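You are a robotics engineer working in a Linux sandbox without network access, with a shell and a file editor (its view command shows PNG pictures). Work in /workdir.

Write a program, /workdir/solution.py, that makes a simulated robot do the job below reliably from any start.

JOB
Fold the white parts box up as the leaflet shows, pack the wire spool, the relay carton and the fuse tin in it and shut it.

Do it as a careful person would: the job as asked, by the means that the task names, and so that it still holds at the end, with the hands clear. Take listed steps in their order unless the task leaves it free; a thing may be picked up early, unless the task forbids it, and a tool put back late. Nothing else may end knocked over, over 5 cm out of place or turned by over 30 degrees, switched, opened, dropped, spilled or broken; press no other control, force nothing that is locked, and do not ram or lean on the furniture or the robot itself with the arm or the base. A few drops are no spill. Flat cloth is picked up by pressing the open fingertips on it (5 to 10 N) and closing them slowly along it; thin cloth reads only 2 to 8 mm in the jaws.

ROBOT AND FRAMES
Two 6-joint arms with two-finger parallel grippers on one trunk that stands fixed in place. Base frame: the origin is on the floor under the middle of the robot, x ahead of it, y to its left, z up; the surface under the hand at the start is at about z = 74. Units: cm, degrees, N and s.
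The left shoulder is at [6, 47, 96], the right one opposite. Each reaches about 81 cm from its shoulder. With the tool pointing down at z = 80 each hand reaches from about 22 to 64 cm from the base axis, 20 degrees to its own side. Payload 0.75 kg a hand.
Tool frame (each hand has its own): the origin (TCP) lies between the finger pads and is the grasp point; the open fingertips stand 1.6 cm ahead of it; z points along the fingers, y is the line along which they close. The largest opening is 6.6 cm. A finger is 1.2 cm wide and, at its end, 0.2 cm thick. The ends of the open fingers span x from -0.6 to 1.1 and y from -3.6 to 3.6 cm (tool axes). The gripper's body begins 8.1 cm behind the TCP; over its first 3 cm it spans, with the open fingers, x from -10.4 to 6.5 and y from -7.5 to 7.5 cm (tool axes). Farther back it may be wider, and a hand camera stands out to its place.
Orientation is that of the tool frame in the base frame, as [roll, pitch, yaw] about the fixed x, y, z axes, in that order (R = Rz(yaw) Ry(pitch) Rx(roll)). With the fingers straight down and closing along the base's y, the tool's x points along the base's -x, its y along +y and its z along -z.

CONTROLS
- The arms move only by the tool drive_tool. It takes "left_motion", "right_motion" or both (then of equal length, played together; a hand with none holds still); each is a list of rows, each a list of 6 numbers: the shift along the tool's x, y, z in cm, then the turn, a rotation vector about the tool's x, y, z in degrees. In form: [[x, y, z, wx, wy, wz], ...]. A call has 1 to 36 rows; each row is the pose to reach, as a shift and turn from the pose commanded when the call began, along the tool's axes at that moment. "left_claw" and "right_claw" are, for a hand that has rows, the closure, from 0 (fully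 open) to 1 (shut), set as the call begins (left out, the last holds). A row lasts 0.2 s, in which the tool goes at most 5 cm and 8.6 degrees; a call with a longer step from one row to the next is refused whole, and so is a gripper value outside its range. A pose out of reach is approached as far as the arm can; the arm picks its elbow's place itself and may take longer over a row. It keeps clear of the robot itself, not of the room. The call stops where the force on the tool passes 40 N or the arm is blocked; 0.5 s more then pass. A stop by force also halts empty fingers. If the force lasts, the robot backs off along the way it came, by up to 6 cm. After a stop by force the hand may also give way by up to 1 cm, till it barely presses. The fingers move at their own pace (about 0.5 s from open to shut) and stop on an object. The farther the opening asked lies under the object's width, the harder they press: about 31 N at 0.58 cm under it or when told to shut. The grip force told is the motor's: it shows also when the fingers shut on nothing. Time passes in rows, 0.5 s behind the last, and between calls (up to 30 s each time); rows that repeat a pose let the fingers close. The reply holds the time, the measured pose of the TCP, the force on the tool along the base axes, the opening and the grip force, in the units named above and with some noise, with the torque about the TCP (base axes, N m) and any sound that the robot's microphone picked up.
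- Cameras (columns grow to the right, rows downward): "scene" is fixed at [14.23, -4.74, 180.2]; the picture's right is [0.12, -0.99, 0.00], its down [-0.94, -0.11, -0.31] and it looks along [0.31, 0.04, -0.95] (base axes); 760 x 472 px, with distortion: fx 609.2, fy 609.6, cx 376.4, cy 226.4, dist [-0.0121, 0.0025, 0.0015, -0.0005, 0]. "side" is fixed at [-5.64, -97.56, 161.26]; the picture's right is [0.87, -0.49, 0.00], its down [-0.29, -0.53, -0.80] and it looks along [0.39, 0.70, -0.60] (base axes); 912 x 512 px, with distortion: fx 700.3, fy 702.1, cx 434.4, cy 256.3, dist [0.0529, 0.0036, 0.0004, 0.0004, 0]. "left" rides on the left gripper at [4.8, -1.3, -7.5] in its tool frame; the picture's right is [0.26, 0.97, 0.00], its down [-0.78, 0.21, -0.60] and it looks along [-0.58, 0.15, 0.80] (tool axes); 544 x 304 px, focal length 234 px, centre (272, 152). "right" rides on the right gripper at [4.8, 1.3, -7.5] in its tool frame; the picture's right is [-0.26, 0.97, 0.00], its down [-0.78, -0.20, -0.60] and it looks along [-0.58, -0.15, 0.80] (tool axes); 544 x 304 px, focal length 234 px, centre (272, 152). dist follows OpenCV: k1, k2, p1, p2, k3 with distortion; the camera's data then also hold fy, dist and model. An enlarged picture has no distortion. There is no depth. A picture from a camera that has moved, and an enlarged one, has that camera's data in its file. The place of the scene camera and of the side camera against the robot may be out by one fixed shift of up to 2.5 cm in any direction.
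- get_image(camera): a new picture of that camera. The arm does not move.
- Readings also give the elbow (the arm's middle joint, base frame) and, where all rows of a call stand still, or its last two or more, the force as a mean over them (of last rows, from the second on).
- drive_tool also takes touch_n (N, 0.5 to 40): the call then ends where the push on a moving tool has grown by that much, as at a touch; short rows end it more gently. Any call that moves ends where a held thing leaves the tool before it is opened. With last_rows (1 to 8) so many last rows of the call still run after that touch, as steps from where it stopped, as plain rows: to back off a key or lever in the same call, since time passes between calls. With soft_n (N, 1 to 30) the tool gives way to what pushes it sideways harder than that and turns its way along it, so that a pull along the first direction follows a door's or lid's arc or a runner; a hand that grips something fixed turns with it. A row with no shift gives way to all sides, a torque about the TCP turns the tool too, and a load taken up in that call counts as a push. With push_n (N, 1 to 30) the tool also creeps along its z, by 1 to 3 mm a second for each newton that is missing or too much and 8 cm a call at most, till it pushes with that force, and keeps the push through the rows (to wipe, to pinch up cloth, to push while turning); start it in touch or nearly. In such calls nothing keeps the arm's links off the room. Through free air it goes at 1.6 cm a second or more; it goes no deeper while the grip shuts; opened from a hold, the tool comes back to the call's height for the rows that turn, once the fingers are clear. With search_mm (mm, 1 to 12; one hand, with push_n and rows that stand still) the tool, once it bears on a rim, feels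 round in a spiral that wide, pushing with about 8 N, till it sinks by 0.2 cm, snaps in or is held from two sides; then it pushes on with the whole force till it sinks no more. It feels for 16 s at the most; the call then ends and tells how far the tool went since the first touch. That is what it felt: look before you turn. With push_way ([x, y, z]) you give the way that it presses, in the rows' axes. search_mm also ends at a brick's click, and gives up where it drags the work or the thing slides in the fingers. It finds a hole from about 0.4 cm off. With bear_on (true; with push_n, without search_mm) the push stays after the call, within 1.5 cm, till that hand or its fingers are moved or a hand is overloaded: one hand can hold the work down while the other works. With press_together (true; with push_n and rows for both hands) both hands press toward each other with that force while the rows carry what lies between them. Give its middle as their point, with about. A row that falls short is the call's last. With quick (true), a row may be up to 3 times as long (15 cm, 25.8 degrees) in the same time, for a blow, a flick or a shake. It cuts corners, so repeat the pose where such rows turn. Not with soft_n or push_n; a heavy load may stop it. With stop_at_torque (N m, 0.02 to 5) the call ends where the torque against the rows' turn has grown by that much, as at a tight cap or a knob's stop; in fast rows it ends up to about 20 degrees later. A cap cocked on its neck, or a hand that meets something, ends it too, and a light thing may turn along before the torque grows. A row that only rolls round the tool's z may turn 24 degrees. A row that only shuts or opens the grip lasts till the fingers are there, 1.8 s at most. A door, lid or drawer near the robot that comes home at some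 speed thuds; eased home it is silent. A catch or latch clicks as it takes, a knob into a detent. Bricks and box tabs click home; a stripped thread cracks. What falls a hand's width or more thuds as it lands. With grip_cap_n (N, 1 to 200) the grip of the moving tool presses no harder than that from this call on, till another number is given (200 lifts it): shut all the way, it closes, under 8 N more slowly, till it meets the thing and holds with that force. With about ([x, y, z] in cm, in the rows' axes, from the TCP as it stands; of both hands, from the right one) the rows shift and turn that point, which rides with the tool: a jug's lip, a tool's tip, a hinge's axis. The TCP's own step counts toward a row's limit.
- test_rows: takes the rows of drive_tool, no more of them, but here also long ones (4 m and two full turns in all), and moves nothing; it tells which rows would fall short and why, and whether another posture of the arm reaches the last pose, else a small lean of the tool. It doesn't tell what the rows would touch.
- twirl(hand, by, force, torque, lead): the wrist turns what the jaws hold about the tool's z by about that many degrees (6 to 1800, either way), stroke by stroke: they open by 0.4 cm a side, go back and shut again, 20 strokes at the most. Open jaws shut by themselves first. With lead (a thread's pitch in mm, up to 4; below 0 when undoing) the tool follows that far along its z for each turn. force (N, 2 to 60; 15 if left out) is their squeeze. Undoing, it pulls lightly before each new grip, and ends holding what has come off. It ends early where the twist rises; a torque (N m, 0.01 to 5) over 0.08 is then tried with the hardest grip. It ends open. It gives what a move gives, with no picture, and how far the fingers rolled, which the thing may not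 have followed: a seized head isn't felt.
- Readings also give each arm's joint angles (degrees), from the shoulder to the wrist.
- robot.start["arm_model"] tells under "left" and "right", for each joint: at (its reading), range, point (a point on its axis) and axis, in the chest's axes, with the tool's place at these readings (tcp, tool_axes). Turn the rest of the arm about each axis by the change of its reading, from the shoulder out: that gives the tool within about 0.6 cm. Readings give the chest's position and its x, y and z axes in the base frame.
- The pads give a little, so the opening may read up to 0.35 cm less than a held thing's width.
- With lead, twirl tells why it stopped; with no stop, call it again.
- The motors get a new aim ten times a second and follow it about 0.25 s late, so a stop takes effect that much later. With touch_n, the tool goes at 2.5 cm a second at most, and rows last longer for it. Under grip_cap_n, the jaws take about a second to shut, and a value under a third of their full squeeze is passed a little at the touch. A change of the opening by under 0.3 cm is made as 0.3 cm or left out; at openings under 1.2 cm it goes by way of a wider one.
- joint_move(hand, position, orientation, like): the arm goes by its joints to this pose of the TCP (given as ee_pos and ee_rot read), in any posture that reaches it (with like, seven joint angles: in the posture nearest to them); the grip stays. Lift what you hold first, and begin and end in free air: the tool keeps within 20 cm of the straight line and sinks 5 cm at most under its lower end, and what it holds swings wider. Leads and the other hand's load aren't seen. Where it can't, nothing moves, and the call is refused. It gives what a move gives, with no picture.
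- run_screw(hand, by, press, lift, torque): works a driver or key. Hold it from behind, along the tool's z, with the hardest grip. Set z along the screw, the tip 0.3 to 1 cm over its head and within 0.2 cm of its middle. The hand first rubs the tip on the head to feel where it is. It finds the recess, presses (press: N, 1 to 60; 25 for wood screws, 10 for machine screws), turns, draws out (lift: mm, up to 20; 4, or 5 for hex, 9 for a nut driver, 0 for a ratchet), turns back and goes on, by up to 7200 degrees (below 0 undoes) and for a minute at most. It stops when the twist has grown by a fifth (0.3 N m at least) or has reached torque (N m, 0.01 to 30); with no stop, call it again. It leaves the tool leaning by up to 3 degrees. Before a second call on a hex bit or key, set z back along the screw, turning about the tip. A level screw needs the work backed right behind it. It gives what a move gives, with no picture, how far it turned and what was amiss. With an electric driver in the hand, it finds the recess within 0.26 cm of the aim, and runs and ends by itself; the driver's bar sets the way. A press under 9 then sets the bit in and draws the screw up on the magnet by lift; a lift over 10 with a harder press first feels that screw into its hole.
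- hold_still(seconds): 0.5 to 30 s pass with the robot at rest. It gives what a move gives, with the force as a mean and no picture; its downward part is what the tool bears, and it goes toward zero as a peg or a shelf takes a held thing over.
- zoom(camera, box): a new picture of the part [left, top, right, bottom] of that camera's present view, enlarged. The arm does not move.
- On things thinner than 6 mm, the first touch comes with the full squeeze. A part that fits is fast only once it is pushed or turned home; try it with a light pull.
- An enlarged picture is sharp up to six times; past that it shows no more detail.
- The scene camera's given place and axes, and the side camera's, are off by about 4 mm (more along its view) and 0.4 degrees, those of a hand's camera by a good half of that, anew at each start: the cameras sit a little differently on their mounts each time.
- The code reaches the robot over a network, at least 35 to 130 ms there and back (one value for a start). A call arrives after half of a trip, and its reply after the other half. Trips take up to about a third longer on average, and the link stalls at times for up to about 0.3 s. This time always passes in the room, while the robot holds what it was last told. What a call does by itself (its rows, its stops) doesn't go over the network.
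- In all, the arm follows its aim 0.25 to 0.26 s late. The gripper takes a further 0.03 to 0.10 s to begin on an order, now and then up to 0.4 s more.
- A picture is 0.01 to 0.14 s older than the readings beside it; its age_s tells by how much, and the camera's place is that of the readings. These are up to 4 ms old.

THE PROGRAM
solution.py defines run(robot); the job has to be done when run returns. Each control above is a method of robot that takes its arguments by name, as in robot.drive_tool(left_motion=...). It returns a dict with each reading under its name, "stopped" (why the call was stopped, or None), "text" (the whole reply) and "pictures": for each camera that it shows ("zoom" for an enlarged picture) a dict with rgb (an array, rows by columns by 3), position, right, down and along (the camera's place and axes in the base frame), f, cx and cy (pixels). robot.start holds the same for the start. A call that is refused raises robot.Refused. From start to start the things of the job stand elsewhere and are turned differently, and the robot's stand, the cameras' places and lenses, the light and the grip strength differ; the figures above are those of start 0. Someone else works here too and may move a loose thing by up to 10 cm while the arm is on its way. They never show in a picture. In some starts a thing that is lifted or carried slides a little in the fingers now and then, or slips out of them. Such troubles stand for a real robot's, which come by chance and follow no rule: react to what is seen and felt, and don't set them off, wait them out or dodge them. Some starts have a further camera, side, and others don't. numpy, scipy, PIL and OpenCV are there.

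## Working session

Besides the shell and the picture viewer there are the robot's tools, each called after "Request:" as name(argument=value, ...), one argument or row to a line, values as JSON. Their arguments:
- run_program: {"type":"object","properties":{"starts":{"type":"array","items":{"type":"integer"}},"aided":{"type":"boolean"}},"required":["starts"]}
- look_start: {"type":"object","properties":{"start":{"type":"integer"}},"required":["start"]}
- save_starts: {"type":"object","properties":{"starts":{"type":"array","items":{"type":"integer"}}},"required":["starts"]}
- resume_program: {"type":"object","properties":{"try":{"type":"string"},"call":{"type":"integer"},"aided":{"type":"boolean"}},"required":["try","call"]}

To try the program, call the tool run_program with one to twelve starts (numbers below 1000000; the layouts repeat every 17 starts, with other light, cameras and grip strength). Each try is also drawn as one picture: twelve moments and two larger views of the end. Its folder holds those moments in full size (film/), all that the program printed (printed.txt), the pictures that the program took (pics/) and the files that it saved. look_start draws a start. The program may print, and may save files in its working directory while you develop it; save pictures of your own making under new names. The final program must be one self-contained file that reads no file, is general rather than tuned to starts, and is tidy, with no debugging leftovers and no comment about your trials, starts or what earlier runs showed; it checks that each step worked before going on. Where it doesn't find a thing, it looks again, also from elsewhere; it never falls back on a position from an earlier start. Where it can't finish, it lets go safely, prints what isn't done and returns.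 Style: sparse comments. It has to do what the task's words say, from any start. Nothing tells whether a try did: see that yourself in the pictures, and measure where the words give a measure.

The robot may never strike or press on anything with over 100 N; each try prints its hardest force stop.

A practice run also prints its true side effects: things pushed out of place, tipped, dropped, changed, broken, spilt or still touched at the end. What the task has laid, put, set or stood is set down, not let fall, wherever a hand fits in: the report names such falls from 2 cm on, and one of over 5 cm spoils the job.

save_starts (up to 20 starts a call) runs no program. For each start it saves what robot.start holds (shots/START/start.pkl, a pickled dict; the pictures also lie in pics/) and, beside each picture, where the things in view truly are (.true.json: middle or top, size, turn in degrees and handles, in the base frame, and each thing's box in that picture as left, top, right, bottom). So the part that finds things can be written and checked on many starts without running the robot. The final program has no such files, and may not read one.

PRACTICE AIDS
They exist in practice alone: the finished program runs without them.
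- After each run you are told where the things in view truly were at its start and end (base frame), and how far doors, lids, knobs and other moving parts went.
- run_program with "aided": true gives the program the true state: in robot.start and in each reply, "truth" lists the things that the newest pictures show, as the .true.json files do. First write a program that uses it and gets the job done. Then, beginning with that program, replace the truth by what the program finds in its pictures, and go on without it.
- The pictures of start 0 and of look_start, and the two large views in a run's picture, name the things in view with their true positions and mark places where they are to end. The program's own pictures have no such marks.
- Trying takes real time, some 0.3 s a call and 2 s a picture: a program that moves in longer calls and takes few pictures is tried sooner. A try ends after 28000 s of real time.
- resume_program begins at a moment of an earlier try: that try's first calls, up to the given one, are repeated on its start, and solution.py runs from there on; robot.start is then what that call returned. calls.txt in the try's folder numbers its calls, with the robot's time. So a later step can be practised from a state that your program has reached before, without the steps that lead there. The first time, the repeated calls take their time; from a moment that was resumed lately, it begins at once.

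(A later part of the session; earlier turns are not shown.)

```bash
cd /workdir; cat src/c_fold.py
```

```text
# ---------------------------------------------------------------- moving about the box

GRIPPER = np.array([(0, 0, -5.5, 2.8), (-0.5, -6, -10.2, 2), (-0.5, 6, -10.2, 2), (5.3, 0, -9.6, 2), (-8.8, 0, -13.1, 2.6),
                    (0, 0, -17, 3), (0, 0, -21.5, 4)])  # balls: x, y, z, radius
ENDS = np.array([(0, -10, CARD), (0, 20, CARD)])


def title(name):
    return name[0] if isinstance(name, tuple) else name


def clearance(M):
    """How far the gripper keeps from the robot's stand and the side wall, and from where the leaflet may lean."""
    x, y, z = apply(M, GRIPPER[:, :3]).T
    fixed = np.minimum(np.hypot(np.maximum(x - 17, 0), np.maximum(z - 83.3, 0)), 60.5 - y)
    return (fixed - GRIPPER[:, 3]).min(), (61 + 0.35 * (z - TABLE) - x - GRIPPER[:, 3]).min()


def upright(arm, points, jaws):
    """The steepest hand that reaches all the points; its pose at the first."""
    out = unit((np.mean(points, axis=0) - arm.shoulder) * [1, 1, 0])
    for lean in range(0, 50, 3):
        fingers = out * sin(lean) - Z * cos(lean)
        poses = [hand(p + Z * up, fingers, jaws) for p in points for up in (0, 8)]
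        if all(arm.posture(M) is not None and clearance(M)[0] > 0 for M in poses):
            return poses[0]
    raise Failed(f"the {arm.name} hand cannot reach {np.round(points[0], 1)}")


def parked(arm):
    return hand([26, 46 * arm.side, TABLE + 28], -Z, Y)


class Bench:
    """The two hands at the box. The front hand is the one at its front wall, the rear hand the one at its lid."""

    def __init__(self, robot):
        self.rig = Rig(robot)
        self.eyes = Eyes(self.rig)
        self.box, self.angles = np.eye(4), {panel.name: 0.0 for panel in PANELS}
        self.front, self.rear = self.rig.arms

    def set_box(self, M):
        lid_left = M[1, 1] > 0
        self.box = M @ np.diag([-1 if lid_left else 1, 1, 1, 1])
        self.front, self.rear = self.rig.arms[::-1] if lid_left else self.rig.arms

    def station(self, x, y):
        """The box square to the robot, y off the middle towards the front hand."""
        return pose(np.diag([-1, self.rear.side, 1]), [x, y * self.front.side, TABLE])

    def world(self, M):
        return self.box @ M @ np.diag([1, np.sign(np.linalg.det(self.box)), 1, 1])

    def way(self, vector):
        return self.box[:3, :3] @ vector

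    def go(self, arm, way, **options):
        self.rig.move({arm: way}, **options)

    def wait(self, seconds):
        self.rig.call("hold_still", seconds=seconds)

    def rise(self, arm, height, opening=None):
        M = arm.goal
        if M[2, 3] < TABLE + height - 0.5:
            self.go(arm, [M, shift(0, 0, TABLE + height - M[2, 3]) @ M], opening=opening)

    def come(self, arm, M, height=9.0, opening=None):
        """Brings the hand over M."""
        self.rise(arm, height)
        self.rig.travel(arm, shift(0, 0, max(TABLE + height - M[2, 3], 0)) @ M, opening)

    def park(self, arm):
        if norm(arm.goal - parked(arm)) > 0.01:
            self.come(arm, parked(arm), 12, JAWS)

    def other(self, arm):
        return self.front if arm is self.rear else self.rear

    def hold(self, arm, x, y, lean=30.0, z=CARD, force=15, gap=JAWS):
        """Presses the card down with two open fingertips, the hand leaning away from the other one."""
        away = 1 if arm is self.rear else -1
        M = self.world(hand([x, y, z + 0.55 * sin(lean)], [0, -away * sin(lean), -cos(lean)], -away * X))
        if norm(M - arm.goal) < 1 and arm.load.any():
            return
        if norm(M - arm.goal) < 6:
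            self.let_go(arm, 1.5)
        else:
            self.come(arm, M, 9, gap)
        self.go(arm, [shift(0, 0, 1.2) @ M], opening=gap, step=1.5)
        self.go(arm, [M, pressing(M, force / 2), pressing(M, force)], step=1.5)

    def let_go(self, arm, height):
        M = arm.tip()
        self.go(arm, [M, M, shift(0, 0, height) @ M])

    def across(self, y, z, roll, x=0.0):
        """A hand whose jaws close in the y-z plane; a positive roll points its fingers towards the lid."""
        return self.world(hand([x, y, z], [0, sin(roll), -cos(roll)], [0, -cos(roll), -sin(roll)]))

    def off(self, box):
        """How far the box's ends lie from those of the given pose."""
        return norm(apply(self.box, ENDS) - apply(box, ENDS), axis=1).max()

    def look(self, arm=None, *names, angles=None):
        """Finds the box anew and measures the named hinges, with the scene camera and that hand's."""
        views = [self.eyes.scene(apply(self.box, [0, 6, 0]), 50)] + ([self.eyes.hand(arm)] if arm else [])
        before, (box, angles) = self.box, locate(views, self.box, angles or self.angles, names)
        if DEBUG: box, angles = dev_look(self, views, names, box, angles)
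        if box is None:
            raise Failed("the box was lost from view")
        self.box = box
        self.angles.update({name: angles[name] for name in names})
        if self.off(before) > 2.5 and any(arm.load.any() for arm in self.rig.arms):
            raise Failed("the box moved under the hand")

    def expect(self, name, least):
        if self.angles[name] < least:
            raise Failed(f"the {title(name)} is folded by only {self.angles[name]:.0f} degrees")

    def feel(self, arm, name):
        if arm.opening < 0.08:
            raise Failed(f"the {title(name)} is not in the fingers")

    def pinch(self, arm, name, force):
        self.go(arm, [arm.goal] * 7, opening=0, cap=force)
        self.feel(arm, name)


# ---------------------------------------------------------------- folding

LOCKED = {"front wall": 90, "wall top": 87, "inner wall": 93, ("side", 1): 89, ("side", -1): 89,
          ("front ear", 1): 90, ("front ear", -1): 90}
SPRUNG = {"front wall": 51, "wall top": 34, "inner wall": 71}  # rolled over and let go before the tabs hold


class Folding(Bench):
    def drag(self, target):
        """Slides the blank to the target pose under the fingertips of both hands."""
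        start = self.box
        turn = rotvec(target[:3, :3] @ start[:3, :3].T)[2]
        stages = [moved(start, *(target - start)[:2, 3] * t, turn * t) for t in ramp(0, 1, 0.1)]
        holds = {}
        for arm, spot in zip((self.front, self.rear), ENDS):
            points = [apply(B, spot) for B in stages]
            holds[arm] = upright(arm, points, np.cross(Z, points[0] - arm.shoulder))
            self.come(arm, holds[arm], 8, opening=0)
        self.look()
        if self.off(start) > 1:
            return
        self.rig.move({arm: [shift(0, 0, 1) @ M, M, pressing(M, 10), pressing(M, 10)] for arm, M in holds.items()}, step=1.5)
        ways = {}
        for arm, M in holds.items():
            spot = apply(inv(start), arm.tip()[:3, 3])
            points = np.array([apply(B, spot) for B in stages])
            ways[arm] = [(pose(M[:3, :3], p), np.r_[4.0 * unit(d + 1e-9) - 10 * Z, 0, 0, 0])
                         for p, d in zip(points[1:], np.diff(points, axis=0))]
        self.rig.move(ways, step=1.0)
        self.rig.move({arm: [pressing(arm.tip(), 4), arm.tip(), shift(0, 0, 8) @ arm.tip()] for arm in holds})
        self.box = target
        self.look()

    def raise_panel(self, arm, name, hinge, out, width, facing, goal=None, least_lean=0):
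        """Picks a flat panel's edge up and, with a goal, bends the panel over to that angle.

        One fingertip stands on the card inside the hinge while the other takes the edge and the hand
        rolls inwards. The crease keeps part of that, so the next stroke takes the edge higher on the pad."""
        hinge, along = np.array([*hinge, 0.0]), np.cross(out, Z)
        own = np.sign(along @ (apply(inv(self.box), arm.shoulder) - hinge))
        gap = min(width + 1.3, JAWS)
        span = gap - 0.45
        foot = np.array([width - span, CARD])

        def face(angle, radius=width):
            return np.array([radius * cos(angle) + 0.15 * sin(angle), 0.15 + radius * sin(angle) - 0.15 * cos(angle)])

        def fingers(middle, roll):
            down = (out * sin(roll) - Z * cos(roll)) * cos(lean) - along * own * sin(lean)
            p = hinge + out * middle[0] + Z * (middle[1] + 0.55 * sin(lean))
            return self.world(hand(p, down, (out * cos(roll) + Z * sin(roll)) * facing))

        def standing(roll, gap, force=0, push=0):
            M = fingers(foot + ray(roll) * gap / 2, roll)
            load = pressing(M, force, -gap / 2 * np.sign(M[:3, 1] @ self.way(out)))[1]
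            return (M, load - np.r_[push * self.way(out), 0, 0, 0]) if force else M

        for lean in range(least_lean, 32, 2):
            if arm.room([shift(0, 0, z) @ standing(-3, gap) for z in (9, -0.5)] + [standing(44, 6)]) > 3:
                break
        self.come(arm, standing(-2.8, gap), 9, gap)
        self.go(arm, [shift(0, 0, 3) @ standing(-2.8, gap)])
        self.look(arm, name)
        for stroke in range(6):
            if self.angles[name] > 16:
                break
            level, roll, push = (-2, 38, 3) if stroke else (-2.8, 28, 6)
            self.go(arm, [shift(0, 0, 0.6) @ standing(level, gap)] + [standing(level, gap, f) for f in (0, 10, 20, 20)], step=1.5)
            self.go(arm, [standing(r, span, 20, min(2 * (r - level), push)) for r in ramp(level, 1.5, 0.35)], opening=width - 0.35, cap=12)
            self.go(arm, [standing(r, span - r * 0.012, 20, push) for r in ramp(2, roll, 2)])
            self.wait(3)
            self.go(arm, [standing(roll, gap, 4)] * 2, opening=gap)
            self.go(arm, [shift(0, 0, 0.3) @ standing(r, gap) for r in ramp(roll, 0, 6)])
            self.angles[name] += 6
            self.look(arm, name)
        else:
            raise Failed(f"the {title(name)} could not be picked up")
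        if goal is None:
            return
        way = [fingers(foot + [gap / 2, 0.3], 0)]
        for a in ramp(12, goal, 6):
            pad = face(a) - [0, 1.1] if a < 90 else face(a, width - 1.1) + [0.1 * (sin(a) - 1), 0]
            pad[1] = max(pad[1], 0.25)
            way.append((fingers(pad - [gap / 2, 0], 0), np.r_[self.way(Z * cos(a) - out * sin(a)) * a * 0.018, 0, 0, 0]))
        self.go(arm, way)
        self.wait(10)
        back = [M for M, _ in way[:0:-1]][:int((goal - 70) / 6)]
        self.go(arm, back + [shift(0, 0, 4) @ back[-1]])
        self.angles[name] = 0.56 * goal

    def fold_ear(self, arm, name, goal=148):
        """Takes an ear by its upper edge and turns it about its hinge."""
        x, y = name[1], 1 if name[0] == "back ear" else -1

        def held(angle, facing=None):
            radial = np.array([-x * sin(angle), y * cos(angle), 0])
            return self.world(hand([8.65 * x, 7.32 * y, 3.6] + radial * 3.4, -Z, np.cross(Z, radial) * (facing or way_round)))

        way_round = max((1, -1), key=lambda f: arm.room([held(a, f) for a in ramp(0, goal, 20)]))
        self.come(arm, held(0), 9, 4.0)
        self.look(arm, name)
        first = self.angles[name]
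        self.go(arm, [shift(0, 0, 4) @ held(first), shift(*self.way(X) * x * 0.5) @ held(first)])
        self.go(arm, [held(first)])
        self.pinch(arm, name, 15)
        self.go(arm, [held(a) for a in ramp(first, goal, 6)], turn=7)
        self.wait(10)
        self.feel(arm, name)
        self.go(arm, [held(a) for a in ramp(goal, 90, 6)], turn=7)
        self.go(arm, [held(90)] * 2 + [shift(0, 0, 5) @ held(90)], opening=2.5)
        self.angles[name] = 0.59 * goal
        self.go(arm, [arm.goal] * 2, opening=JAWS)
        self.look(arm, name)

    def roll_front(self):
        """Brings the front wall upright, rolls the inner wall over and clamps the two together."""
        arm, x = self.front, -4.5

        def arc(angle):
            return np.array([-7.65, 0]) + max(9.6 - angle * 0.02, 8.9) * np.array([-cos(angle), sin(angle)])

        def rolled(angle):
            return np.array([-7.68 + 4.0 * sin(angle) - 0.15 * cos(angle), 6.1 + 4.0 * cos(angle) + 0.15 * sin(angle)])

        def inner(point, roll, gap, push=(0, 0)):
            M = self.across(*(point - ray(roll) * gap / 2), roll, x)
            force = self.way([0, *push])
            return M, np.r_[force, np.cross(apply(self.box, [x, *point]) - M[:3, 3], force)]

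        def outer(point, roll, gap):
            return self.across(*(point + ray(roll) * gap / 2), roll, x)

        if self.angles["front wall"] < 25:
            self.rise(arm, 5)
            self.go(arm, [self.across(-21.5, 5, 35, x), self.across(-21, 1.0, 35, x)], opening=0, cap=200)
            self.go(arm, [self.across(y, 0.6, 35, x) for y in (-19.5, -17.4)] + [inner(arc(a), 35, 0) for a in ramp(10, 45, 5)], step=1.0)
            self.go(arm, [arm.goal] * 3, opening=JAWS)
            self.go(arm, [inner(arc(a), 35, JAWS, (2, 0)) for a in ramp(68, 106, 4)])
            self.go(arm, [inner(rolled(a), np.interp(a, (50, 110), (35, 0)), JAWS, (1, -5)) for a in ramp(50, 110, 3)])
        else:
            self.come(arm, outer((-15, 3.2), 48, JAWS), 12, JAWS)
            self.go(arm, [outer((y, 3.2), 48, JAWS) for y in (-15, -8)], step=1.0)
            for roll, gap, z in ((38, 5.6, 3.5), (26, 4.9, 3.9), (13, 4.5, 4.3)):
                self.go(arm, [outer((-8.1, z), roll, gap)], opening=gap, turn=4)
        self.angles.update(SPRUNG)
        self.go(arm, [inner(rolled(a), 0, 4.3, (0, -5)) for a in (114, 118, 122, 126)], opening=4.3)
        way = [self.across(np.interp(t, (0, 1), (-6.4, -7.35)), np.interp(t, (0, 1), (3.4, 1.3)), 0, x) for t in ramp(0, 1, 0.1)]
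        self.go(arm, [pressing(M, 4) for M in way], opening=0, cap=12)
        self.go(arm, [pressing(way[-1], 3)] * 4, opening=0, cap=200)
        if DEBUG: show(self, 'clamped', arm, ['side'])
        if arm.opening < 0.55:
            raise Failed("the inner wall was not rolled over")

    def press_front(self, clicks):
        """Presses the rolled edge down while the eased clamp slides down the wall, so that the tabs click home."""
        rear, front = self.rear, self.front
        grip = self.across(-7.33, 0, 0, -4.5)
        for force, y in ((29, -6.8), (33, -6.6), (33, -7.0), (33, -6.8)):
            clamp = shift(0, 0, front.tip()[2, 3] - TABLE) @ grip
            self.go(front, [clamp])
            self.let_go(rear, 9 if rear.goal[2, 3] < TABLE + 3 else 4)
            self.look(angles={**self.angles, **LOCKED})
            M = self.world(hand([6.0, y, 5.65], [-0.25, -0.45, -1], -X))
            self.come(rear, M, 9, 0)
            self.go(rear, [shift(0, 0, 1) @ M, M, pressing(M, 8)], step=1.0)
            self.go(front, [clamp] * 4, opening=0, cap=9)
            self.go(rear, [pressing(M, f) for f in (18, 25, force, force)])
            self.go(front, [pressing(clamp, f) for f in (8, 8, 14, 14, 20, 20)])
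            if DEBUG: show(self, 'slid', front, ['side'])
            self.go(front, [front.tip()] * 4, opening=1.5)
            if self.rig.clicks > clicks:
                self.angles.update(LOCKED)
                return self.let_go(rear, 4)
            self.go(front, [shift(0, 0, 2.2) @ grip] * 2)
            self.go(front, [front.goal] * 4, opening=0, cap=200)
        raise Failed("the tabs did not click")

    def slide(self, target):
        """Slides the tray to the target pose by its front wall."""
        arm = self.front
        M = self.across(-7.33, 2.5, 0, -4.5)
        self.park(self.rear)
        if norm(M - arm.goal) > 2.5:
            self.come(arm, M, 9, 3)
        self.go(arm, [M], step=1.5)
        self.pinch(arm, "front wall", 200)
        self.go(arm, [pressing(M, 3), pressing(target @ inv(self.box) @ M, 3)], step=1.0, turn=2)
        self.box = target
        self.go(arm, [arm.goal] * 3 + [shift(0, 0, 6) @ arm.goal], opening=3)
        self.look()

    def under(self, y, z, lean=50):
        """The rear hand leaning back, with the upper corners of its fingertips at (y, z)."""
        return self.world(hand([0, y + 0.55 * cos(lean), z - 0.55 * sin(lean)], [0, -sin(lean), -cos(lean)], -X))

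    def raise_back(self):
        """Gets under the raised flap and swings the lid up until the back wall stands."""
        arm = self.rear
        self.come(arm, self.under(33.5, 1.1), 8, 3)
        way = [self.under(33.5, 1.1), self.under(30.8, 1.1)]
        for a in ramp(4, 100, 4):
            way.append(self.under(*([7.66, 0] + np.interp(a, (4, 40, 100), (23.1, 21.5, 19)) * ray(a))))
        self.go(arm, way, step=1.5)
        self.wait(10)
        if DEBUG: show(self, 'back up', arm, ['side'])
        self.go(arm, way[:9:-1] + [shift(*self.way(Y) * 4) @ way[10]])
        self.angles["back wall"] = 43
        self.look(arm, "back wall", "lid", "flap")

    def fold_wing(self, x, goal=150):
        """Takes the wing on side x by its end and turns it about its hinge."""
        arm, wall, lid, first = self.rear, self.angles["back wall"], self.angles["lid"], self.angles["wing", x]

        def held(angle, wall, facing=None, back=0):
            along, normal = np.r_[0, ray(wall + lid)], np.r_[0, ray(wall + lid + 90)]
            radial = x * X * cos(angle) + normal * sin(angle)
            tilt = np.interp(angle, (30, 130), (4, 25))
            fingers = -along * cos(tilt) - radial * sin(tilt)
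            point = np.r_[8.21 * x, [7.66, 0.15] + 5.3 * ray(wall)] + along * 10.9 + radial * 3.1
            return self.world(hand(point - fingers * back, fingers, np.cross(along, radial) * (facing or way_round)))

        def path(steep, facing=None):
            return [held(first, w, facing) for w in ramp(wall, steep, 5)] + [held(a, steep, facing) for a in ramp(first, goal, 6)]

        steep, way_round = max(((w - lid, f) for w in (55, 65, 75) for f in (1, -1)),
                               key=lambda c: arm.room([held(first, wall, c[1], 5)] + path(*c)))
        self.come(arm, held(first, wall, back=5), 20, 5)
        self.go(arm, [held(first, wall, back=5), held(first, wall)], step=1.5)
        self.pinch(arm, "wing", 20)
        self.go(arm, path(steep), turn=7)
        self.wait(10)
        self.feel(arm, "wing")
        self.go(arm, [held(a, steep) for a in ramp(goal, 90, 6)] + [held(90, w) for w in ramp(steep, wall, 5)], turn=7)
        self.go(arm, [held(90, wall)] * 2 + [held(90, wall, back=10)], opening=2.5)
        self.go(arm, [arm.goal] * 2, opening=JAWS)
        self.angles["wing", x] = 0.58 * goal
        self.look(arm, "back wall", "lid", "flap", ("wing", x))

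    def fold_flap(self, goal=112):
        """Takes the flap and lays the lid back while turning the flap up."""
        arm, wall, lid = self.rear, self.angles["back wall"], self.angles["lid"]
        slope = wall + lid + self.angles["flap"]

        def held(wall, lid, slope, back=0):
            point = [7.66, 0.15] + 5.3 * ray(wall) + 14.3 * ray(wall + lid) + (3.0 + back) * ray(slope)
            return self.across(*point, slope - 90)

        self.come(arm, held(wall, lid, slope, 5), 20, 5)
        self.go(arm, [held(wall, lid, slope, 5), held(wall, lid, slope)], step=1.5)
        self.pinch(arm, "flap", 20)
        self.go(arm, [held(wall * (1 - t), lid * (1 - t), slope + (goal - slope) * t) for t in ramp(0, 1, 0.06)])
        self.wait(10)
        self.feel(arm, "flap")
        self.go(arm, [held(0, 0, a) for a in ramp(goal, 75, 6)])
        self.go(arm, [arm.goal] * 2 + [held(0, 0, 75, 6)], opening=4)
        self.angles.update({"back wall": 0, "lid": 0, "flap": 0.58 * goal})
        self.look(arm, "back wall", "flap")

    def crease(self, arm, name, hinge, out, goal, start):
        """Pushes an upright panel over with one fingertip and holds it there."""
        hinge = np.array([*hinge, 0.15])

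        def pushing(angle, facing=None):
            normal = out * sin(angle) - Z * cos(angle)
            point = hinge + 3.4 * (out * cos(angle) + Z * sin(angle)) + 0.15 * normal
            return self.world(hand(point - out * 1.2, -Z, out * (facing or way_round))), np.r_[self.way(normal) * -3, 0, 0, 0]

        way_round = max((1, -1), key=lambda f: arm.room([pushing(a, f)[0] for a in (start, goal)]))
        self.come(arm, pushing(start)[0], 9, 5)
        self.go(arm, [pushing(start)[0]], step=1.5)
        self.go(arm, [pushing(start)[0]] * 2 + [pushing(a) for a in ramp(start, goal, 5)], opening=2.4)
        self.wait(10)
        way = [pushing(a)[0] for a in ramp(goal, start, 6)]
        self.go(arm, way + [shift(0, 0, 6) @ way[-1]], opening=5)
        self.angles[name] = 0.59 * goal
        self.look(arm, name)

    def lift_lid(self):
        """Lifts the lid by its flap, so that it stays off the table."""
        arm, flap = self.rear, self.angles["flap"] + 4

        def held(wall):
            return self.across(*([7.66, 0.15] + 19.6 * ray(wall) + 3.0 * ray(wall + flap)), wall + flap - 90)

        self.come(arm, held(0), 9, 4)
        self.go(arm, [held(0) @ shift(0, 0, -4), held(0)], step=1.5)
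        self.pinch(arm, "flap", 20)
        self.go(arm, [held(a) for a in ramp(0, 56, 4)])
        self.wait(8)
        self.go(arm, [held(a) for a in ramp(56, 20, 4)])
        self.go(arm, [arm.goal] * 3 + [arm.goal @ shift(0, 0, -5)], opening=4)
        self.angles["back wall"] = 16
        self.look(arm, "back wall", "lid", "flap")

    def on_lid(self, wall, lid, radius):
        """The rear hand's fingertips on the outside of the lid."""
        slope = wall + lid
        point = [7.66, 0.15] + 5.3 * ray(wall) + radius * ray(slope)
        point += ray(slope - 90) * (0.15 + 0.55 * abs(sin(slope - 130)))
        return self.world(hand([0, *point], [0, -sin(50), -cos(50)], -X))

    def on_flap(self, lid, flap, radius):
        """The front hand's fingertips on the outside of the flap."""
        slope = 90 + lid + flap
        point = [7.66, 5.45] + 14.3 * ray(90 + lid) + radius * ray(slope)
        point += ray(slope - 90) * (0.15 + 0.55 * abs(sin(slope - 220)))
        return self.world(hand([0, *point], [0, sin(40), -cos(40)], X))

    def close_lid(self):
        """The rear hand swings the lid over and down while the front hand tucks the flap in."""
        front, rear = self.front, self.rear
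        self.hold(front, 0, -7.3, 40, 5.65, 15, 3)
        self.come(rear, self.under(31, 1.4), 14, 3)
        way = [self.under(31, 1.4), self.under(25.8, 1.4)]
        for a in ramp(8, 70, 4):
            way.append(self.under(*([7.66, 0] + np.interp(a, (8, 45, 70), (18.2, 17.5, 14.5)) * ray(a))))
        way += [self.on_lid(w, 10, r) for w, r in zip(ramp(70, 90, 4), np.linspace(9, 7, 6))]
        self.go(rear, way + [self.on_lid(90, a, 7) for a in ramp(12, 56, 3.5)], step=1.5)
        if DEBUG: show(self, 'closing', rear, ['side'])
        self.go(front, [shift(*self.way(by)) @ front.tip() for by in ([0, 0, 0], [0, 0, 0.6], [0, -4, 2], [0, -4, 7])])
        self.angles.update({"back wall": 90, "lid": 51})
        self.look(front, "lid", "flap")
        self.go(front, [self.on_flap(56, a, 3.2) for a in ramp(45, 108, 5)])
        if DEBUG: show(self, 'flap pushed', front, ['side'])
        part = ramp(56, 78, 1.5)
        self.rig.move({rear: [self.on_lid(90, a, 7) for a in part],
                       front: [self.on_flap(a, np.interp(a, (70, 78), (108, 102)), np.interp(a, (56, 78), (3.2, 1.6))) for a in part]})
        if DEBUG: show(self, 'tucked', front, ['side'])
        self.go(front, [shift(*self.way([0, -4, 3])) @ front.goal])
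        self.go(rear, [self.on_lid(90, a, 7) for a in ramp(78, 90, 2)] + [pressing(self.on_lid(90, 90, 7), 2)] * 3)
        if DEBUG: show(self, 'pressed', rear, ['side'])
        self.wait(10)
        self.let_go(rear, 12)
        self.angles.update({"lid": 90, "flap": 90, ("wing", 1): 90, ("wing", -1): 90})
```

```bash
cd /workdir; cat src/d_job.py; cat src/z_dev.py
```

```text
# ---------------------------------------------------------------- the job

SPARE = [(48, 47), (58, 47), (59, 38)]  # places for things that lie in the way, on either side


class Job(Folding):
    def __init__(self, robot):
        super().__init__(robot)
        self.things = things()

    def calibrate(self):
        for arm in self.rig.arms:
            self.rig.place(arm, parked(arm))
        seen, views = self.eyes.find_blank(), []
        for arm in self.rig.arms:
            for joints in LOOKS:
                self.rig.travel(arm, arm.fk(joints + arm.offset), JAWS)
                views.append(self.eyes.hand(arm))
            self.park(arm)
        again = self.eyes.find_blank()
        still = seen is not None and again is not None and norm(again - seen) < 0.3
        box = self.eyes.calibrate(seen, views) if still else None
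        if box is None:
            raise Failed("the flat box was not found")
        self.eyes.settle_scene(box, again)
        self.set_box(box)

    def nearest(self, thing):
        return self.rig.arms[int(thing.pose[1, 3] < 0)]

    def others(self, thing):
        return [other.pose[:3, 3] for other in self.things if other is not thing and other.pose is not None]

    def sight(self, thing, views, step=0.1, avoid=()):
        """The thing's pose on the table or on the box, or None; each view comes with a middle and a reach."""
        avoid = self.others(thing) + list(avoid)
        score, found = max((thing.find(*view, step, avoid) for view in views), key=lambda find: find[0])
        if DEBUG: thing.score = score
        if score > 0.35:
            return found
        return next((M for view in views if (M := thing.blot(view[0], self.box)) is not None), None)

    def search(self, wanted, avoid=()):
        """Looks for the things with the scene camera, then with the hands' cameras."""
        def rounds():
            for arm in self.rig.arms:
                self.park(arm)
            yield [(self.eyes.scene(middle, 60), middle, 34) for middle in np.array([(45, 30, TABLE), (45, -30, TABLE)])]
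            for arm in self.rig.arms[::-1]:
                for x, y in ((32, 42), (46, 42), (46, 24), (32, 24), (38, 6)):
                    spot = np.array([x, y * arm.side, TABLE])
                    self.come(arm, upright(arm, [spot + 22 * Z], Y), 22, JAWS)
                    yield [(self.eyes.hand(arm), spot + 6 * X, 20)]
                self.park(arm)

        for thing in wanted:
            thing.pose = None
        for views in rounds():
            for thing in wanted[::-1]:
                if thing.pose is None:
                    thing.pose = self.sight(thing, views, 0.2, avoid)
            if all(thing.pose is not None for thing in wanted):
                return
        raise Failed("not found: " + ", ".join(thing.name for thing in wanted if thing.pose is None))

    def over(self, M):
        """The pose M of a thing, lifted no higher than it needs to pass."""
        x, y, _ = apply(inv(self.box), M[:3, 3])
        gap = np.hypot(max(abs(x) - 9, 0), max(abs(y - 10) - 18, 0)) if self.angles["side", -1] > 45 else np.inf
        return pose(M[:3, :3], [*M[:2, 3], TABLE + np.interp(gap, (6, 10), (6.5, 3))])

    def plan(self, arm, thing, targets, leans):
        """The best way of the hand from its grasp of the thing to one of the targets, or None."""
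        best = (0, None)
        for lean in leans:
            grip = hand([0, 0, 0.45], [sin(lean), 0, -cos(lean)], -Y)
            for flip in range(0, 360, 30 if thing.round else 180):
                start = thing.pose @ about(np.zeros(3), Z, flip)
                for target in targets:
                    turn = rotvec(target[:3, :3] @ start[:3, :3].T)[2]
                    for turn in (turn, turn - 360 * np.sign(turn)):
                        over = [self.over(moved(start, *(target - start)[:2, 3] * t, turn * t)) for t in ramp(0, 1, 0.07)]
                        way = [M @ grip for M in [shift(0, 0, 8) @ start, start] + over + [target]]
                        fixed, back = np.min([clearance(M) for M in way[1:]], axis=0)
                        room = min(arm.room(way) - 3, 20)
                        score = 100 + room + 4 * min(back, 0) - 0.05 * abs(turn) - 0.2 * abs(lean - 20)
                        if room > 0 and fixed > 1 and score > best[0]:
                            best = score, way[1:]
        return best[1]

    def pull(self, arm, thing):
        """Slides a thing that no grasp suits towards the middle of the hand's reach."""
        start = apply(thing.pose, Z * thing.size[2])
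        end = start + 8 * unit([42 - start[0], 38 * arm.side - start[1], 0])
        M = upright(arm, [start, end], np.cross(Z, start - arm.shoulder))
        self.come(arm, M, 8, 0)
        self.go(arm, [shift(0, 0, 1) @ M, M, pressing(M, 6), pressing(pose(M[:3, :3], end), 6)], step=1.0)
        self.let_go(arm, 8)
        self.search([thing])

    def approach(self, thing, targets, leans):
        """Brings a hand over the thing and sights it; returns the hand and its way, which is None if no grasp serves."""
        sighted, empty = False, []
        for _ in range(6):
            if thing.pose is None:
                self.search([thing], empty)
            arm, place = self.nearest(thing), thing.pose[:3, 3]
            self.park(self.other(arm))
            way = self.plan(arm, thing, targets, leans)
            self.come(arm, way[0] if way else upright(arm, [place + 12 * Z], np.cross(Z, place - arm.shoulder)), 8.5, JAWS)
            if sighted:
                return arm, way
            if DEBUG: before = thing.pose
            thing.pose = self.sight(thing, [(self.eyes.hand(arm), place, 5)])
            if thing.pose is None:
                self.come(arm, upright(arm, [place + [-7, 0, 18]], Y), 18)
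                thing.pose = self.sight(thing, [(self.eyes.hand(arm), place, 12)])
            if DEBUG: dev_thing(self, thing, before)
            if thing.pose is None:
                empty.append(place)
            sighted = thing.pose is not None and norm(thing.pose[:3, 3] - place) < 1.5
        raise Failed(f"the {thing.name} does not lie still")

    def carry(self, thing, targets, leans):
        """Takes the thing to one of the target poses; returns a view of it there, or None if no grasp serves."""
        arm, way = self.approach(thing, targets, leans)
        if way is None:
            return None

        def held():
            return abs(arm.opening + 0.15 - thing.size[1]) < 0.5

        def release(M):
            self.rig.carrying = False
            self.go(arm, [M] * 3, opening=thing.size[1] + 0.9, cap=200)
            self.go(arm, [shift(0, 0, 8.5) @ M], step=2.0)
            self.go(arm, [arm.goal] * 3, opening=JAWS)

        thing.pose = None
        self.go(arm, [shift(0, 0, 2.5) @ way[0], way[0]], step=1.5)
        self.go(arm, [way[0]] * 7, opening=0, cap=20)
        if DEBUG: show(self, 'grasped', arm, [])
        if not held():
            raise Failed(f"the {thing.name} was not grasped well")
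        self.rig.carrying = True
        try:
            self.go(arm, way[1:-1], step=3.5)
            self.go(arm, [way[-2], shift(0, 0, 1) @ way[-1], way[-1], way[-1]], step=1.5)
        except Failed:
            self.wait(1)
            if held():
                self.come(arm, way[0])
                self.go(arm, [way[0]], step=1.5)
                release(way[0])
            raise
        if DEBUG: show(self, 'set down', arm, [])
        if not held():
            raise Failed(f"the {thing.name} slipped")
        release(way[-1])
        return self.eyes.hand(arm)

    def set_aside(self, thing):
        arm = self.nearest(thing)
        spots = [np.array([x, y * arm.side, TABLE]) for x, y in SPARE]
        spot = max(spots, key=lambda p: min([9] + [norm(other - p) for other in self.others(thing)]))
        view = self.carry(thing, [pose(rot(Z, turn), spot) for turn in (-30, 0, 30)], (0, 10, 20, 30, 40))
        if view:
            thing.pose = self.sight(thing, [(view, spot, 3)])
        else:
            self.pull(self.nearest(thing), thing)

    def in_the_way(self, thing):
        if thing.pose is None:
            self.search([thing])
        x, y = thing.pose[0, 3], thing.pose[1, 3] * self.rear.side
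        return x < 57 and -33 < y < 42 or x < 45 and y > 0

    def clear(self):
        self.search(self.things)
        for thing in self.things:
            for _ in range(3):
                if self.in_the_way(thing):
                    self.set_aside(thing)

    def bring(self, x, y, tolerance, means):
        target = self.station(x, y)
        for _ in range(6):
            if self.off(target) < tolerance:
                return
            means(target)
        raise Failed("the box could not be slid into place")

    def steady(self):
        """Holds the tray down at its place for the work on its back and lid."""
        self.bring(37, -3, 2.5, self.slide)
        self.hold(self.front, 0, -7.2, z=5.65, force=18, gap=3)

    def side_up(self, x):
        name = ("side", x)
        if self.angles[name] < 79:
            self.bring(*((34, 5) if x < 0 else (40.5, 4)), 1.2, self.drag)
            self.hold(self.rear, -1.5 * x, 6.5)
            self.raise_panel(self.front, name, (8.65 * x, -5), X * x, 5.35, -x, 154, 4)
            ears = [("front ear", x), ("back ear", x)]
            self.angles.update(dict.fromkeys(ears, -10))
            self.look(self.front, *ears, name)
            self.let_go(self.rear, 3)
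            self.expect(name, 79)

    def front_ear_in(self, x):
        self.bring(40.5, 4, 3, self.drag)
        self.hold(self.rear, 0, 10)
        self.fold_ear(self.front, ("front ear", x), 148)
        self.expect(("front ear", x), 78)

    def front_wall_up(self):
        clicks, flat = self.rig.clicks, self.angles["front wall"] < 25
        if flat:
            self.bring(40.5, 4, 3, self.drag)
        self.hold(self.rear, 0, 4, force=20)
        if flat:
            self.raise_panel(self.front, "inner wall", (0, -13.5), -Y, 5.35, 1)
        self.roll_front()
        self.press_front(clicks)

    def back_ear_in(self, x):
        self.steady()
        self.fold_ear(self.rear, ("back ear", x), 155)
        self.expect(("back ear", x), 80)

    def back_wall_up(self):
        self.steady()
        if self.angles["back wall"] + self.angles["lid"] < 10:
            self.raise_panel(self.rear, "flap", (0, 27.26), Y, 4.6, -1)
        self.raise_back()
        self.expect("back wall", 25)

    def wing_in(self, x):
        self.steady()
        self.fold_wing(x)
        self.expect(("wing", x), 70)

    def flap_in(self):
        self.steady()
        self.fold_flap()
        self.expect("flap", 52)

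    def wing_past_upright(self, x):
        self.steady()
        self.crease(self.rear, ("wing", x), (8.21 * x, 21.5), X * x, 166, 80)
        self.expect(("wing", x), 88)

    def berth(self, thing, arm):
        """The thing's place in the box, unless another one has come to lie there."""
        along = self.way(Y) * self.rear.side
        across = np.cross(along, Z)
        places = [thing.berth] + [(x, y) for x in (-3.3, 3.3) for y in (-3, 3)]
        spots = [apply(self.box, [0, 0.3, CARD]) + x * across + y * along for x, y in places]
        room = [min([6] + [norm(other - spot) for other in self.others(thing)]) for spot in spots]
        return pose(np.column_stack([-arm.side * along, arm.side * across, Z]), spots[np.argmax(room)] + 2 * Z * (max(room) < 5))

    def pack(self, thing):
        for _ in range(5):
            if thing.pose is None:
                self.search([thing])
            if (np.abs(apply(inv(self.box), thing.pose[:3, 3])[:2]) < [8, 7]).all():
                return
            arm = self.nearest(thing)
            self.park(self.other(arm))
            self.look()
            target = self.berth(thing, arm)
            view = self.carry(thing, [target], (20,))
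            if not view:
                self.set_aside(thing)
            elif thing.shows(view, target):
                thing.pose = target
        raise Failed(f"the {thing.name} is not in the box")

    def shut(self):
        if self.angles["back wall"] < 12:
            self.look()
            self.steady()
            self.lift_lid()
        self.close_lid()
        for arm in self.rig.arms:
            self.park(arm)
        self.look(None, "lid")
        self.expect("lid", 84)

    def steps(self):
        return ([("finding the box", self.calibrate), ("making room", self.clear)] +
                [("sides up", partial(self.side_up, x)) for x in (-1, 1)] +
                [("front ears in", partial(self.front_ear_in, x)) for x in (1, -1)] +
                [("front wall up and locked", self.front_wall_up)] +
                [("back ears in", partial(self.back_ear_in, x)) for x in (-1, 1)] +
                [("back wall up", self.back_wall_up)] +
                [("wings in", partial(self.wing_in, x)) for x in (-1, 1)] + [("flap in", self.flap_in)] +
                [("wings creased", partial(self.wing_past_upright, x)) for x in (-1, 1)] +
                [(f"{thing.name} packed", partial(self.pack, thing)) for thing in self.things] +
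                [("lid shut", self.shut)])

    def withdraw(self):
        """Lets go and takes both hands away, the one that holds the box last."""
        self.rig.carrying = False
        for arm in sorted(self.rig.arms, key=lambda arm: arm.load.any()):
            for back in (5, 0, 0):
                arm.resume()
                try:
                    self.go(arm, [arm.goal] * 2, opening=min(arm.opening + 1.2, JAWS), cap=200)
                    if back and arm.goal[2, 3] < TABLE + 22:
                        self.go(arm, [arm.goal @ shift(0, 0, -back)])
                    self.park(arm)
                    self.rig.place(arm, parked(arm))
                    break
                except Failed as trouble:
                    print(f"While withdrawing, {trouble}.")

    def survey(self):
        """Finds the box and its loose hinges anew: with the scene camera, else from above with either hand's."""
        loose = [name for name, angle in self.angles.items()
                 if name in ("back wall", "lid") or angle < 75 and name not in ("base", "wall top")]
        for arm in [None] + self.rig.arms:
            if arm:
                self.come(arm, upright(arm, [np.array([40, 8 * arm.side, TABLE + 26])], Y), 26, JAWS)
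            view = self.eyes.hand(arm) if arm else self.eyes.scene(apply(self.box, [0, 6, 0]), 60)
            box, angles = locate([view], self.box, self.angles, loose)
            if DEBUG: box, angles = dev_look(self, [view], loose, box, angles)
            if arm:
                self.park(arm)
            if box is not None:
                self.box, self.angles = box, angles
                return
        raise Failed("the box was not found again")

    def attempt(self, step):
        for left in (3, 2, 1, 0):
            try:
                return step()
            except Failed as trouble:
                if DEBUG: log('RETRY', self.rig.n, trouble)
                self.withdraw()
                if not left:
                    raise
                print(f"Trying again: {trouble}.")
                if step != self.calibrate:
                    self.survey()


def run(robot):
    job = Job(robot)
    steps = job.steps()
    for k, (_, step) in enumerate(steps):
        try:
            job.attempt(step)
        except Failed as trouble:
            print(f"Stopped: {trouble}. Not done:", ", ".join(dict.fromkeys(what for what, _ in steps[k:])))
            return
    print("The box is folded, packed and shut.")


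# ---------------------------------------------------------------- development only
import pickle, time, traceback
np.set_printoptions(precision=2, suppress=True, linewidth=200)
DEBUG=True
LOG=open('out.txt','w'); TRUTH={}; TRACE=[]; PICS=[]; LOOKED=[]; JOB=[]; FIX=np.zeros(3); MARKS=[]
def log(*a): print(*a,file=LOG,flush=True)
def mock(): return type(JOB[0].rig.robot).__name__=='Mock'
def plain(v):
    if isinstance(v,dict): return {k:plain(x) for k,x in v.items()}
    if isinstance(v,(list,tuple)): return [plain(x) for x in v]
    return v.tolist() if isinstance(v,(np.ndarray,np.generic)) else v
def state(job):
    e=job.eyes; S={a.name:dict({k:np.copy(getattr(a,k)) for k in ('command','joints','offset','base','goal','load','aim','way','bias','force','opening')},mount=e.mounts[a],error=e.errors[a].copy()) for a in job.rig.arms}
    S.update(box=job.box,angles=dict(job.angles),things=[t.pose for t in job.things],correction=e.correction,fix=FIX.copy(),lid_left=job.rear.side>0,whole=(e.whole.camera,e.whole.f,e.whole.centre,e.whole.rgb.shape),extra={'whites':dict(e.whites)})
    return S
_call=Rig.call
def _logged(self,control,**k):
    r=_call(self,control,**k); self.n=getattr(self,'n',0)+1; self.time=r.get('time_s') or getattr(self,'time',0)
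    for t in r.get('truth') or []: TRUTH[t['name'].replace('white parts box ','')]=dict(t,n=self.n)
    extra=[l for l in r['text'].split('\n') if l.strip() and not l.startswith(('left_','right_','chest ','time_s','left joints','right joints','stops so far'))]
    if extra and control in('drive_tool','hold_still'): print('!!',self.n,str(extra)[:130],end=' | ',file=LOG)
    st=state(JOB[0]); TRACE.append((control,st))
    for name,p in (r.get('pictures') or {}).items(): PICS.append(dict(n=self.n,cam=k.get('camera',name),zoom=name=='zoom',pic=p,arms=st,truth=dict(TRUTH)))
    return r
Rig.call=_logged
def dump():
    pickle.dump((TRACE,MARKS),open('trace.pkl','wb')); pickle.dump(PICS,open('log.pkl','wb')); pickle.dump(LOOKED,open('looks.pkl','wb'))
def true_name(job,name):
    if isinstance(name,tuple): return ('right ' if (name[1]>0)==(job.rear.side<0) else 'left ')+{'wing':'lid wing'}.get(name[0],name[0])
    return {'flap':'lid flap'}.get(name,name)
def short(name): return ''.join(w[0] for w in name[0].split())+'+-'[name[1]<0] if isinstance(name,tuple) else ''.join(w[0] for w in name.split()) if ' ' in name else name
def true_box(job):
    t=TRUTH['white parts box']; M=pose(rot(Z,t['yaw']),[*t['centre'][:2],TABLE]+FIX); return M@np.diag([-job.rear.side,1,1,1])
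def true_angles(job,age=3): return {p.name:TRUTH[k]['now'] for p in PANELS[1:] for k in [true_name(job,p.name)] if k in TRUTH and TRUTH[k]['n']>job.rig.n-age}
SHOWN={}
def show(job,tag,arm=None,cams=None):
    rig=job.rig
    if mock(): return
    s=f"{rig.n} {tag}:"
    for c in cams if cams is not None else [arm.name if arm else 'scene']: rig.call('get_image',camera=c if c!='side' or SIDE else 'scene')
    if TRUTH and cams!=[]:
        t=TRUTH['white parts box']; s+=(f" tilt {t['tilt']}" if t['tilt']>1 else '')
        for k,v in true_angles(job).items():
            if abs(v-SHOWN.get(k,0))>1.5: s+=f' {short(k)}={v:.0f}'; SHOWN[k]=v
    if arm:
        I=inv(job.box); M=arm.tip()
        s+=f" e{(I[:3,:3]@(M-arm.goal)[:3,3]).round(1)} F{(I[:3,:3]@arm.force).round(0)} op {arm.opening}"
    print(s.replace('  ',' ').replace('  ',' ').replace('. ',' ').replace('.]',']'),end=' | ',file=LOG,flush=True)
def dev_look(job,views,names,box,angles):
    rec=dict(n=job.rig.n,names=names,box=job.box,angles=dict(job.angles),cameras=[v.camera for v in views],found=box,found_angles=angles,fresh=[],true_angles={},true_box=box); LOOKED.append(rec)
    s=f"{job.rig.n}:s{locate.support[0]:.2f}"[:-2]+f"{locate.support[0]:.2f}"[-2:]+('' if locate.support[1]<1 else f'R{locate.support[1]}')
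    if TRUTH:
        A=true_angles(job); B=true_box(job); rec.update(true_box=B,true_angles=true_angles(job,9999),fresh=list(A))
        err=9 if box is None else norm(apply(B,ENDS)-apply(box,ENDS),axis=1).max()
        if err>0.35: s+=f" e{err:.1f}"
        if err>0.8: s+=' BADPOSE'
        for n in names if angles else ():
            s+=f" {short(n)}{angles[n]:.0f}"
            if n in A and abs(A[n]-angles[n])>3: s+=f"({A[n]:.0f})"
            if n in A and abs(A[n]-angles[n])>10 and A[n]!=PREV.get(n): s+='BAD'
    elif box is not None: s+=''.join(f" {short(n)}{angles[n]:.0f}" for n in names)
    print(s.replace('s0.','s'),end=' | ',file=LOG,flush=True); return box,angles
PREV={}
def dev_thing(job,t,before):
    s=f"{job.rig.n}:{t.name[:4]} {t.score:.2f} "+('None' if t.pose is None else f"d{norm((t.pose-before)[:3,3]):.1f}")
    if t.name in TRUTH and t.pose is not None: s+=f" e{norm(t.pose[:2,3]-FIX[:2]-TRUTH[t.name]['centre'][:2]):.1f}"
    print(s,end=' | ',file=LOG,flush=True)
def begin(robot,restore=False):
    global SIDE
    for t in robot.start.get('truth') or []: TRUTH[t['name'].replace('white parts box ','')]=dict(t,n=0)
    if restore:
        robot.start['pictures']={c:robot.get_image(camera=c)['pictures'][c] for c in ('left','right','scene')}
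        try: robot.start['pictures']['side']=robot.get_image(camera='side')['pictures']['side']
        except Exception: pass
    SIDE='side' in robot.start['pictures']
    job=Job(robot); JOB.append(job); e=job.eyes; job.rig.n=0
    if restore:
        S=next(s for s in STATE if max(np.abs(np.array(s[a.name]['joints'])-a.joints).max() for a in job.rig.arms)<1 and norm(np.array(s['whole'][0])-e.whole.camera)<0.1)
        for a in job.rig.arms:
            s={k:np.array(v) for k,v in S[a.name].items()}; e.mounts[a],e.errors[a]=s.pop('mount'),s.pop('error')
            for k in ('command','offset','base','goal','load','aim','way','bias'): setattr(a,k,s[k])
        job.box=np.array(S['box']); job.angles.update(S['angles']); e.correction=np.array(S['correction']); FIX[:]=S['fix']
        job.front,job.rear=job.rig.arms[::-1] if S['lid_left'] else job.rig.arms
        for t,p in zip(job.things,S['things']): t.pose=None if p is None else np.array(p)
        e.whites={c:np.array(S['extra'].get('whites',{}).get(c,[235,230,218])) for c in ('left','right','scene')}
    return job
def stages(job,first=0,last=99):
    try:
        for k,(what,step) in list(enumerate(job.steps()))[first:last]:
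            MARKS.append((k,job.rig.n)); print(f"\n[{k} {what} n{job.rig.n} t{getattr(job.rig,'time',0):.0f}] ",end='',file=LOG); job.attempt(step)
            if k==0 and TRUTH: FIX[:]=(job.box-true_box(job))[:3,3]
        log('\nDONE',job.rig.n,job.rig.time)
        if not mock():
            job.eyes.scene(apply(job.box,[0,0,3]),30)
            if SIDE:
                p=job.rig.robot.start['pictures']['side']; u,v=View(p,camera_of(p)).project(apply(job.box,[0,0,3])); job.rig.call('zoom',camera='side',box=[int(u-100),int(v-60),int(u+100),int(v+60)])
    except Failed as e: log('FAILED',e); print(e)
    except Exception: log(traceback.format_exc()); traceback.print_exc()
    finally: dump()
```

```bash
cd /workdir; for s in 26 25 24; do echo "### $s"; grep -A3 "^\[18" runs/055_start$s/out.txt | cut -c1-1200; done; cat dev/tp.py; python3 dev/tp.py 055_start26 455 480
```

```text
### 26
[18 lid shut n432 t1006] 433:s60R4 | 446:s57R4 bw12 lid-1 flap65 | 449 closing: be-=90 bw=90 lid=52 w+=98 w-=99 flap=65 e[-0.4 0.2 0.1] F[3 3 3] op 3.04 | 454:s53R4 lid52 flap68 | 455 flap pushed: be+=90 bw=87 lid=57 flap=101 e[ 0 -0.2 -0.1] F[ 3 -3 3] op 3.0 | 457 tucked: bw=89 lid=73 flap=95 e[-0.1 -0.3 -0.3] F[-0 -2 2] op 3.0 | 460 pressed: lid=72 e[-0.8 -0.3 1.8] F[ 4 7 18] op 3.09 | 467:s51R4 e0.8 lid86(34)BAD | 
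DONE 467 1116.7
### 25
[18 lid shut n458 t1081] 459:s65 | 472:s57R4 bw13 lid1 flap58 | 475 closing: be-=90 bw=90 lid=54 w+=99 w-=100 flap=60 e[-0.4 0.3 0.1] F[2 4 2] op 3.0 | 480:s48R4 e0.4 lid50(54) flap55(60) | 481 flap pushed: be+=90 flap=105 e[-0.3 -0.2 -0 ] F[ 2 -4 1] op 3.0 | 483 tucked: lid=76 flap=98 e[-0.2 -0.2 -0.2] F[-0 0 0] op 3.0 | 486 pressed: lid=88 flap=92 e[-0.2 0 0.1] F[-0 -0 3] op 3.0 | 493:s63 lid87 | 
DONE 493 1187.0
### 24
[18 lid shut n396 t923] 397:s70 | 410:s49R4 e0.4 bw15 lid0 flap65 | 413 closing: be-=90 bw=90 lid=51 w+=99 w-=98 flap=64 e[-0.3 0 0.2] F[2 3 3] op 2.99 | 418:s59R4 lid49 flap62 | 419 flap pushed: be+=90 bw=89 lid=54 flap=105 e[-0.2 -0.1 -0 ] F[ 3 -5 2] op 2.99 | 421 tucked: lid=77 flap=96 e[ 0 -0.1 0 ] F[-0 -1 1] op 2.99 | 424 pressed: lid=91 flap=88 e[-0 -0.1 -0.1] F[1 1 3] op 2.99 | 431:s55R4 lid88(93) | 
DONE 431 1029.1
#!/usr/bin/env python3
"""tp RUN_startN a b: tips in the box frame"""
import sys,pickle,glob,numpy as np,types
sys.path.insert(0,'/workdir/dev')
np.set_printoptions(precision=2,suppress=True,linewidth=200)
G={}; exec(''.join(open(f).read() for f in sorted(glob.glob('/workdir/src/[a-d]_*.py'))),G); G['DEBUG']=False
T,marks=pickle.load(open(glob.glob('/workdir/runs/'+sys.argv[1]+'*')[0]+'/trace.pkl','rb'))
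def arm(name,s):
    a=G['Arm'].__new__(G['Arm']); a.name=name; a.side=1 if name=='left' else -1; a.sign=np.array([-1,1,1,-1,1,-1]) if name=='left' else np.ones(6); a.shoulder=np.array([6,47.0*a.side,96])
    for k,v in s.items(): setattr(a,k,v)
    return a
for n in range(int(sys.argv[2]),int(sys.argv[3])+1):
    c,S=T[n-1]
    if c not in('drive_tool','hold_still','joint_move'): continue
    I=np.linalg.inv(S['box']); s=f"{n}"
    for tag,name in zip('FR',('right','left') if S['lid_left'] else ('left','right')):
        a=arm(name,S[name]); s+=f" {tag}:{(I@a.tip())[:3,3]} g{(I@a.goal)[:3,3]} F{(I[:3,:3]@a.force).round(0)} o{a.opening}"
    print(s.replace('  ',' ').replace('  ',' '))
455 F:[ 0.04 -5.72 10.4 ] g[-0. -5.52 10.5 ] F[ 3. -3. 3.] o3.0 R:[-0.43 2.22 9.73] g[-0.04 2.22 9.61] F[1. 3. 1.] o3.04
457 F:[-0.1 -7.23 6.56] g[-0. -6.9 6.82] F[-0. -2. 2.] o3.0 R:[-0.46 1.02 7.83] g[-0. 0.91 7.38] F[3. 5. 6.] o3.07
459 F:[ 0.1 -10.92 9.58] g[ 0. -10.9 9.82] F[-2. 1. -1.] o3.0 R:[-0.44 0.98 7.83] g[-0. 0.91 7.38] F[2. 4. 6.] o3.05
460 F:[ 0.21 -11.03 9.53] g[ 0. -10.9 9.82] F[-2. 1. -1.] o3.0 R:[-0.8 0.36 7.83] g[-0. 0.66 6.02] F[ 4. 7. 18.] o3.09
462 F:[ 0.23 -11.05 9.63] g[ 0. -10.9 9.82] F[-1. 1. -1.] o3.0 R:[-0.82 0.32 7.83] g[-0. 0.66 6.02] F[ 1. 5. 18.] o3.07
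463 F:[ 0.23 -11.05 9.64] g[ 0. -10.9 9.82] F[-2. 0. -2.] o3.0 R:[-0.9 0.45 19.57] g[-0.82 0.32 19.83] F[ 0. -0. -2.] o3.04
464 F:[ 0.14 -10.87 11.93] g[ 0. -10.9 12. ] F[-0. 1. -2.] o3.0 R:[-0.81 0.43 19.66] g[-0.82 0.32 19.83] F[ 1. -0. -3.] o3.04
465 F:[ 10.46 -48.75 27.96] g[ 10.45 -48.69 28. ] F[ 0. 1. -2.] o6.59 R:[-0.88 0.37 19.83] g[-0.82 0.32 19.83] F[ 0. -1. -2.] o3.04
466 F:[ 10.45 -48.77 28.06] g[ 10.45 -48.69 28. ] F[ 0. -0. -2.] o6.59 R:[11.75 43.04 27.8 ] g[11.81 43.3 28. ] F[ 0. 0. -1.] o6.59Traceback (most recent call last):
  File "/workdir/dev/tp.py", line 13, in <module>
    c,S=T[n-1]
        ~^^^^^
IndexError: list index out of range
```

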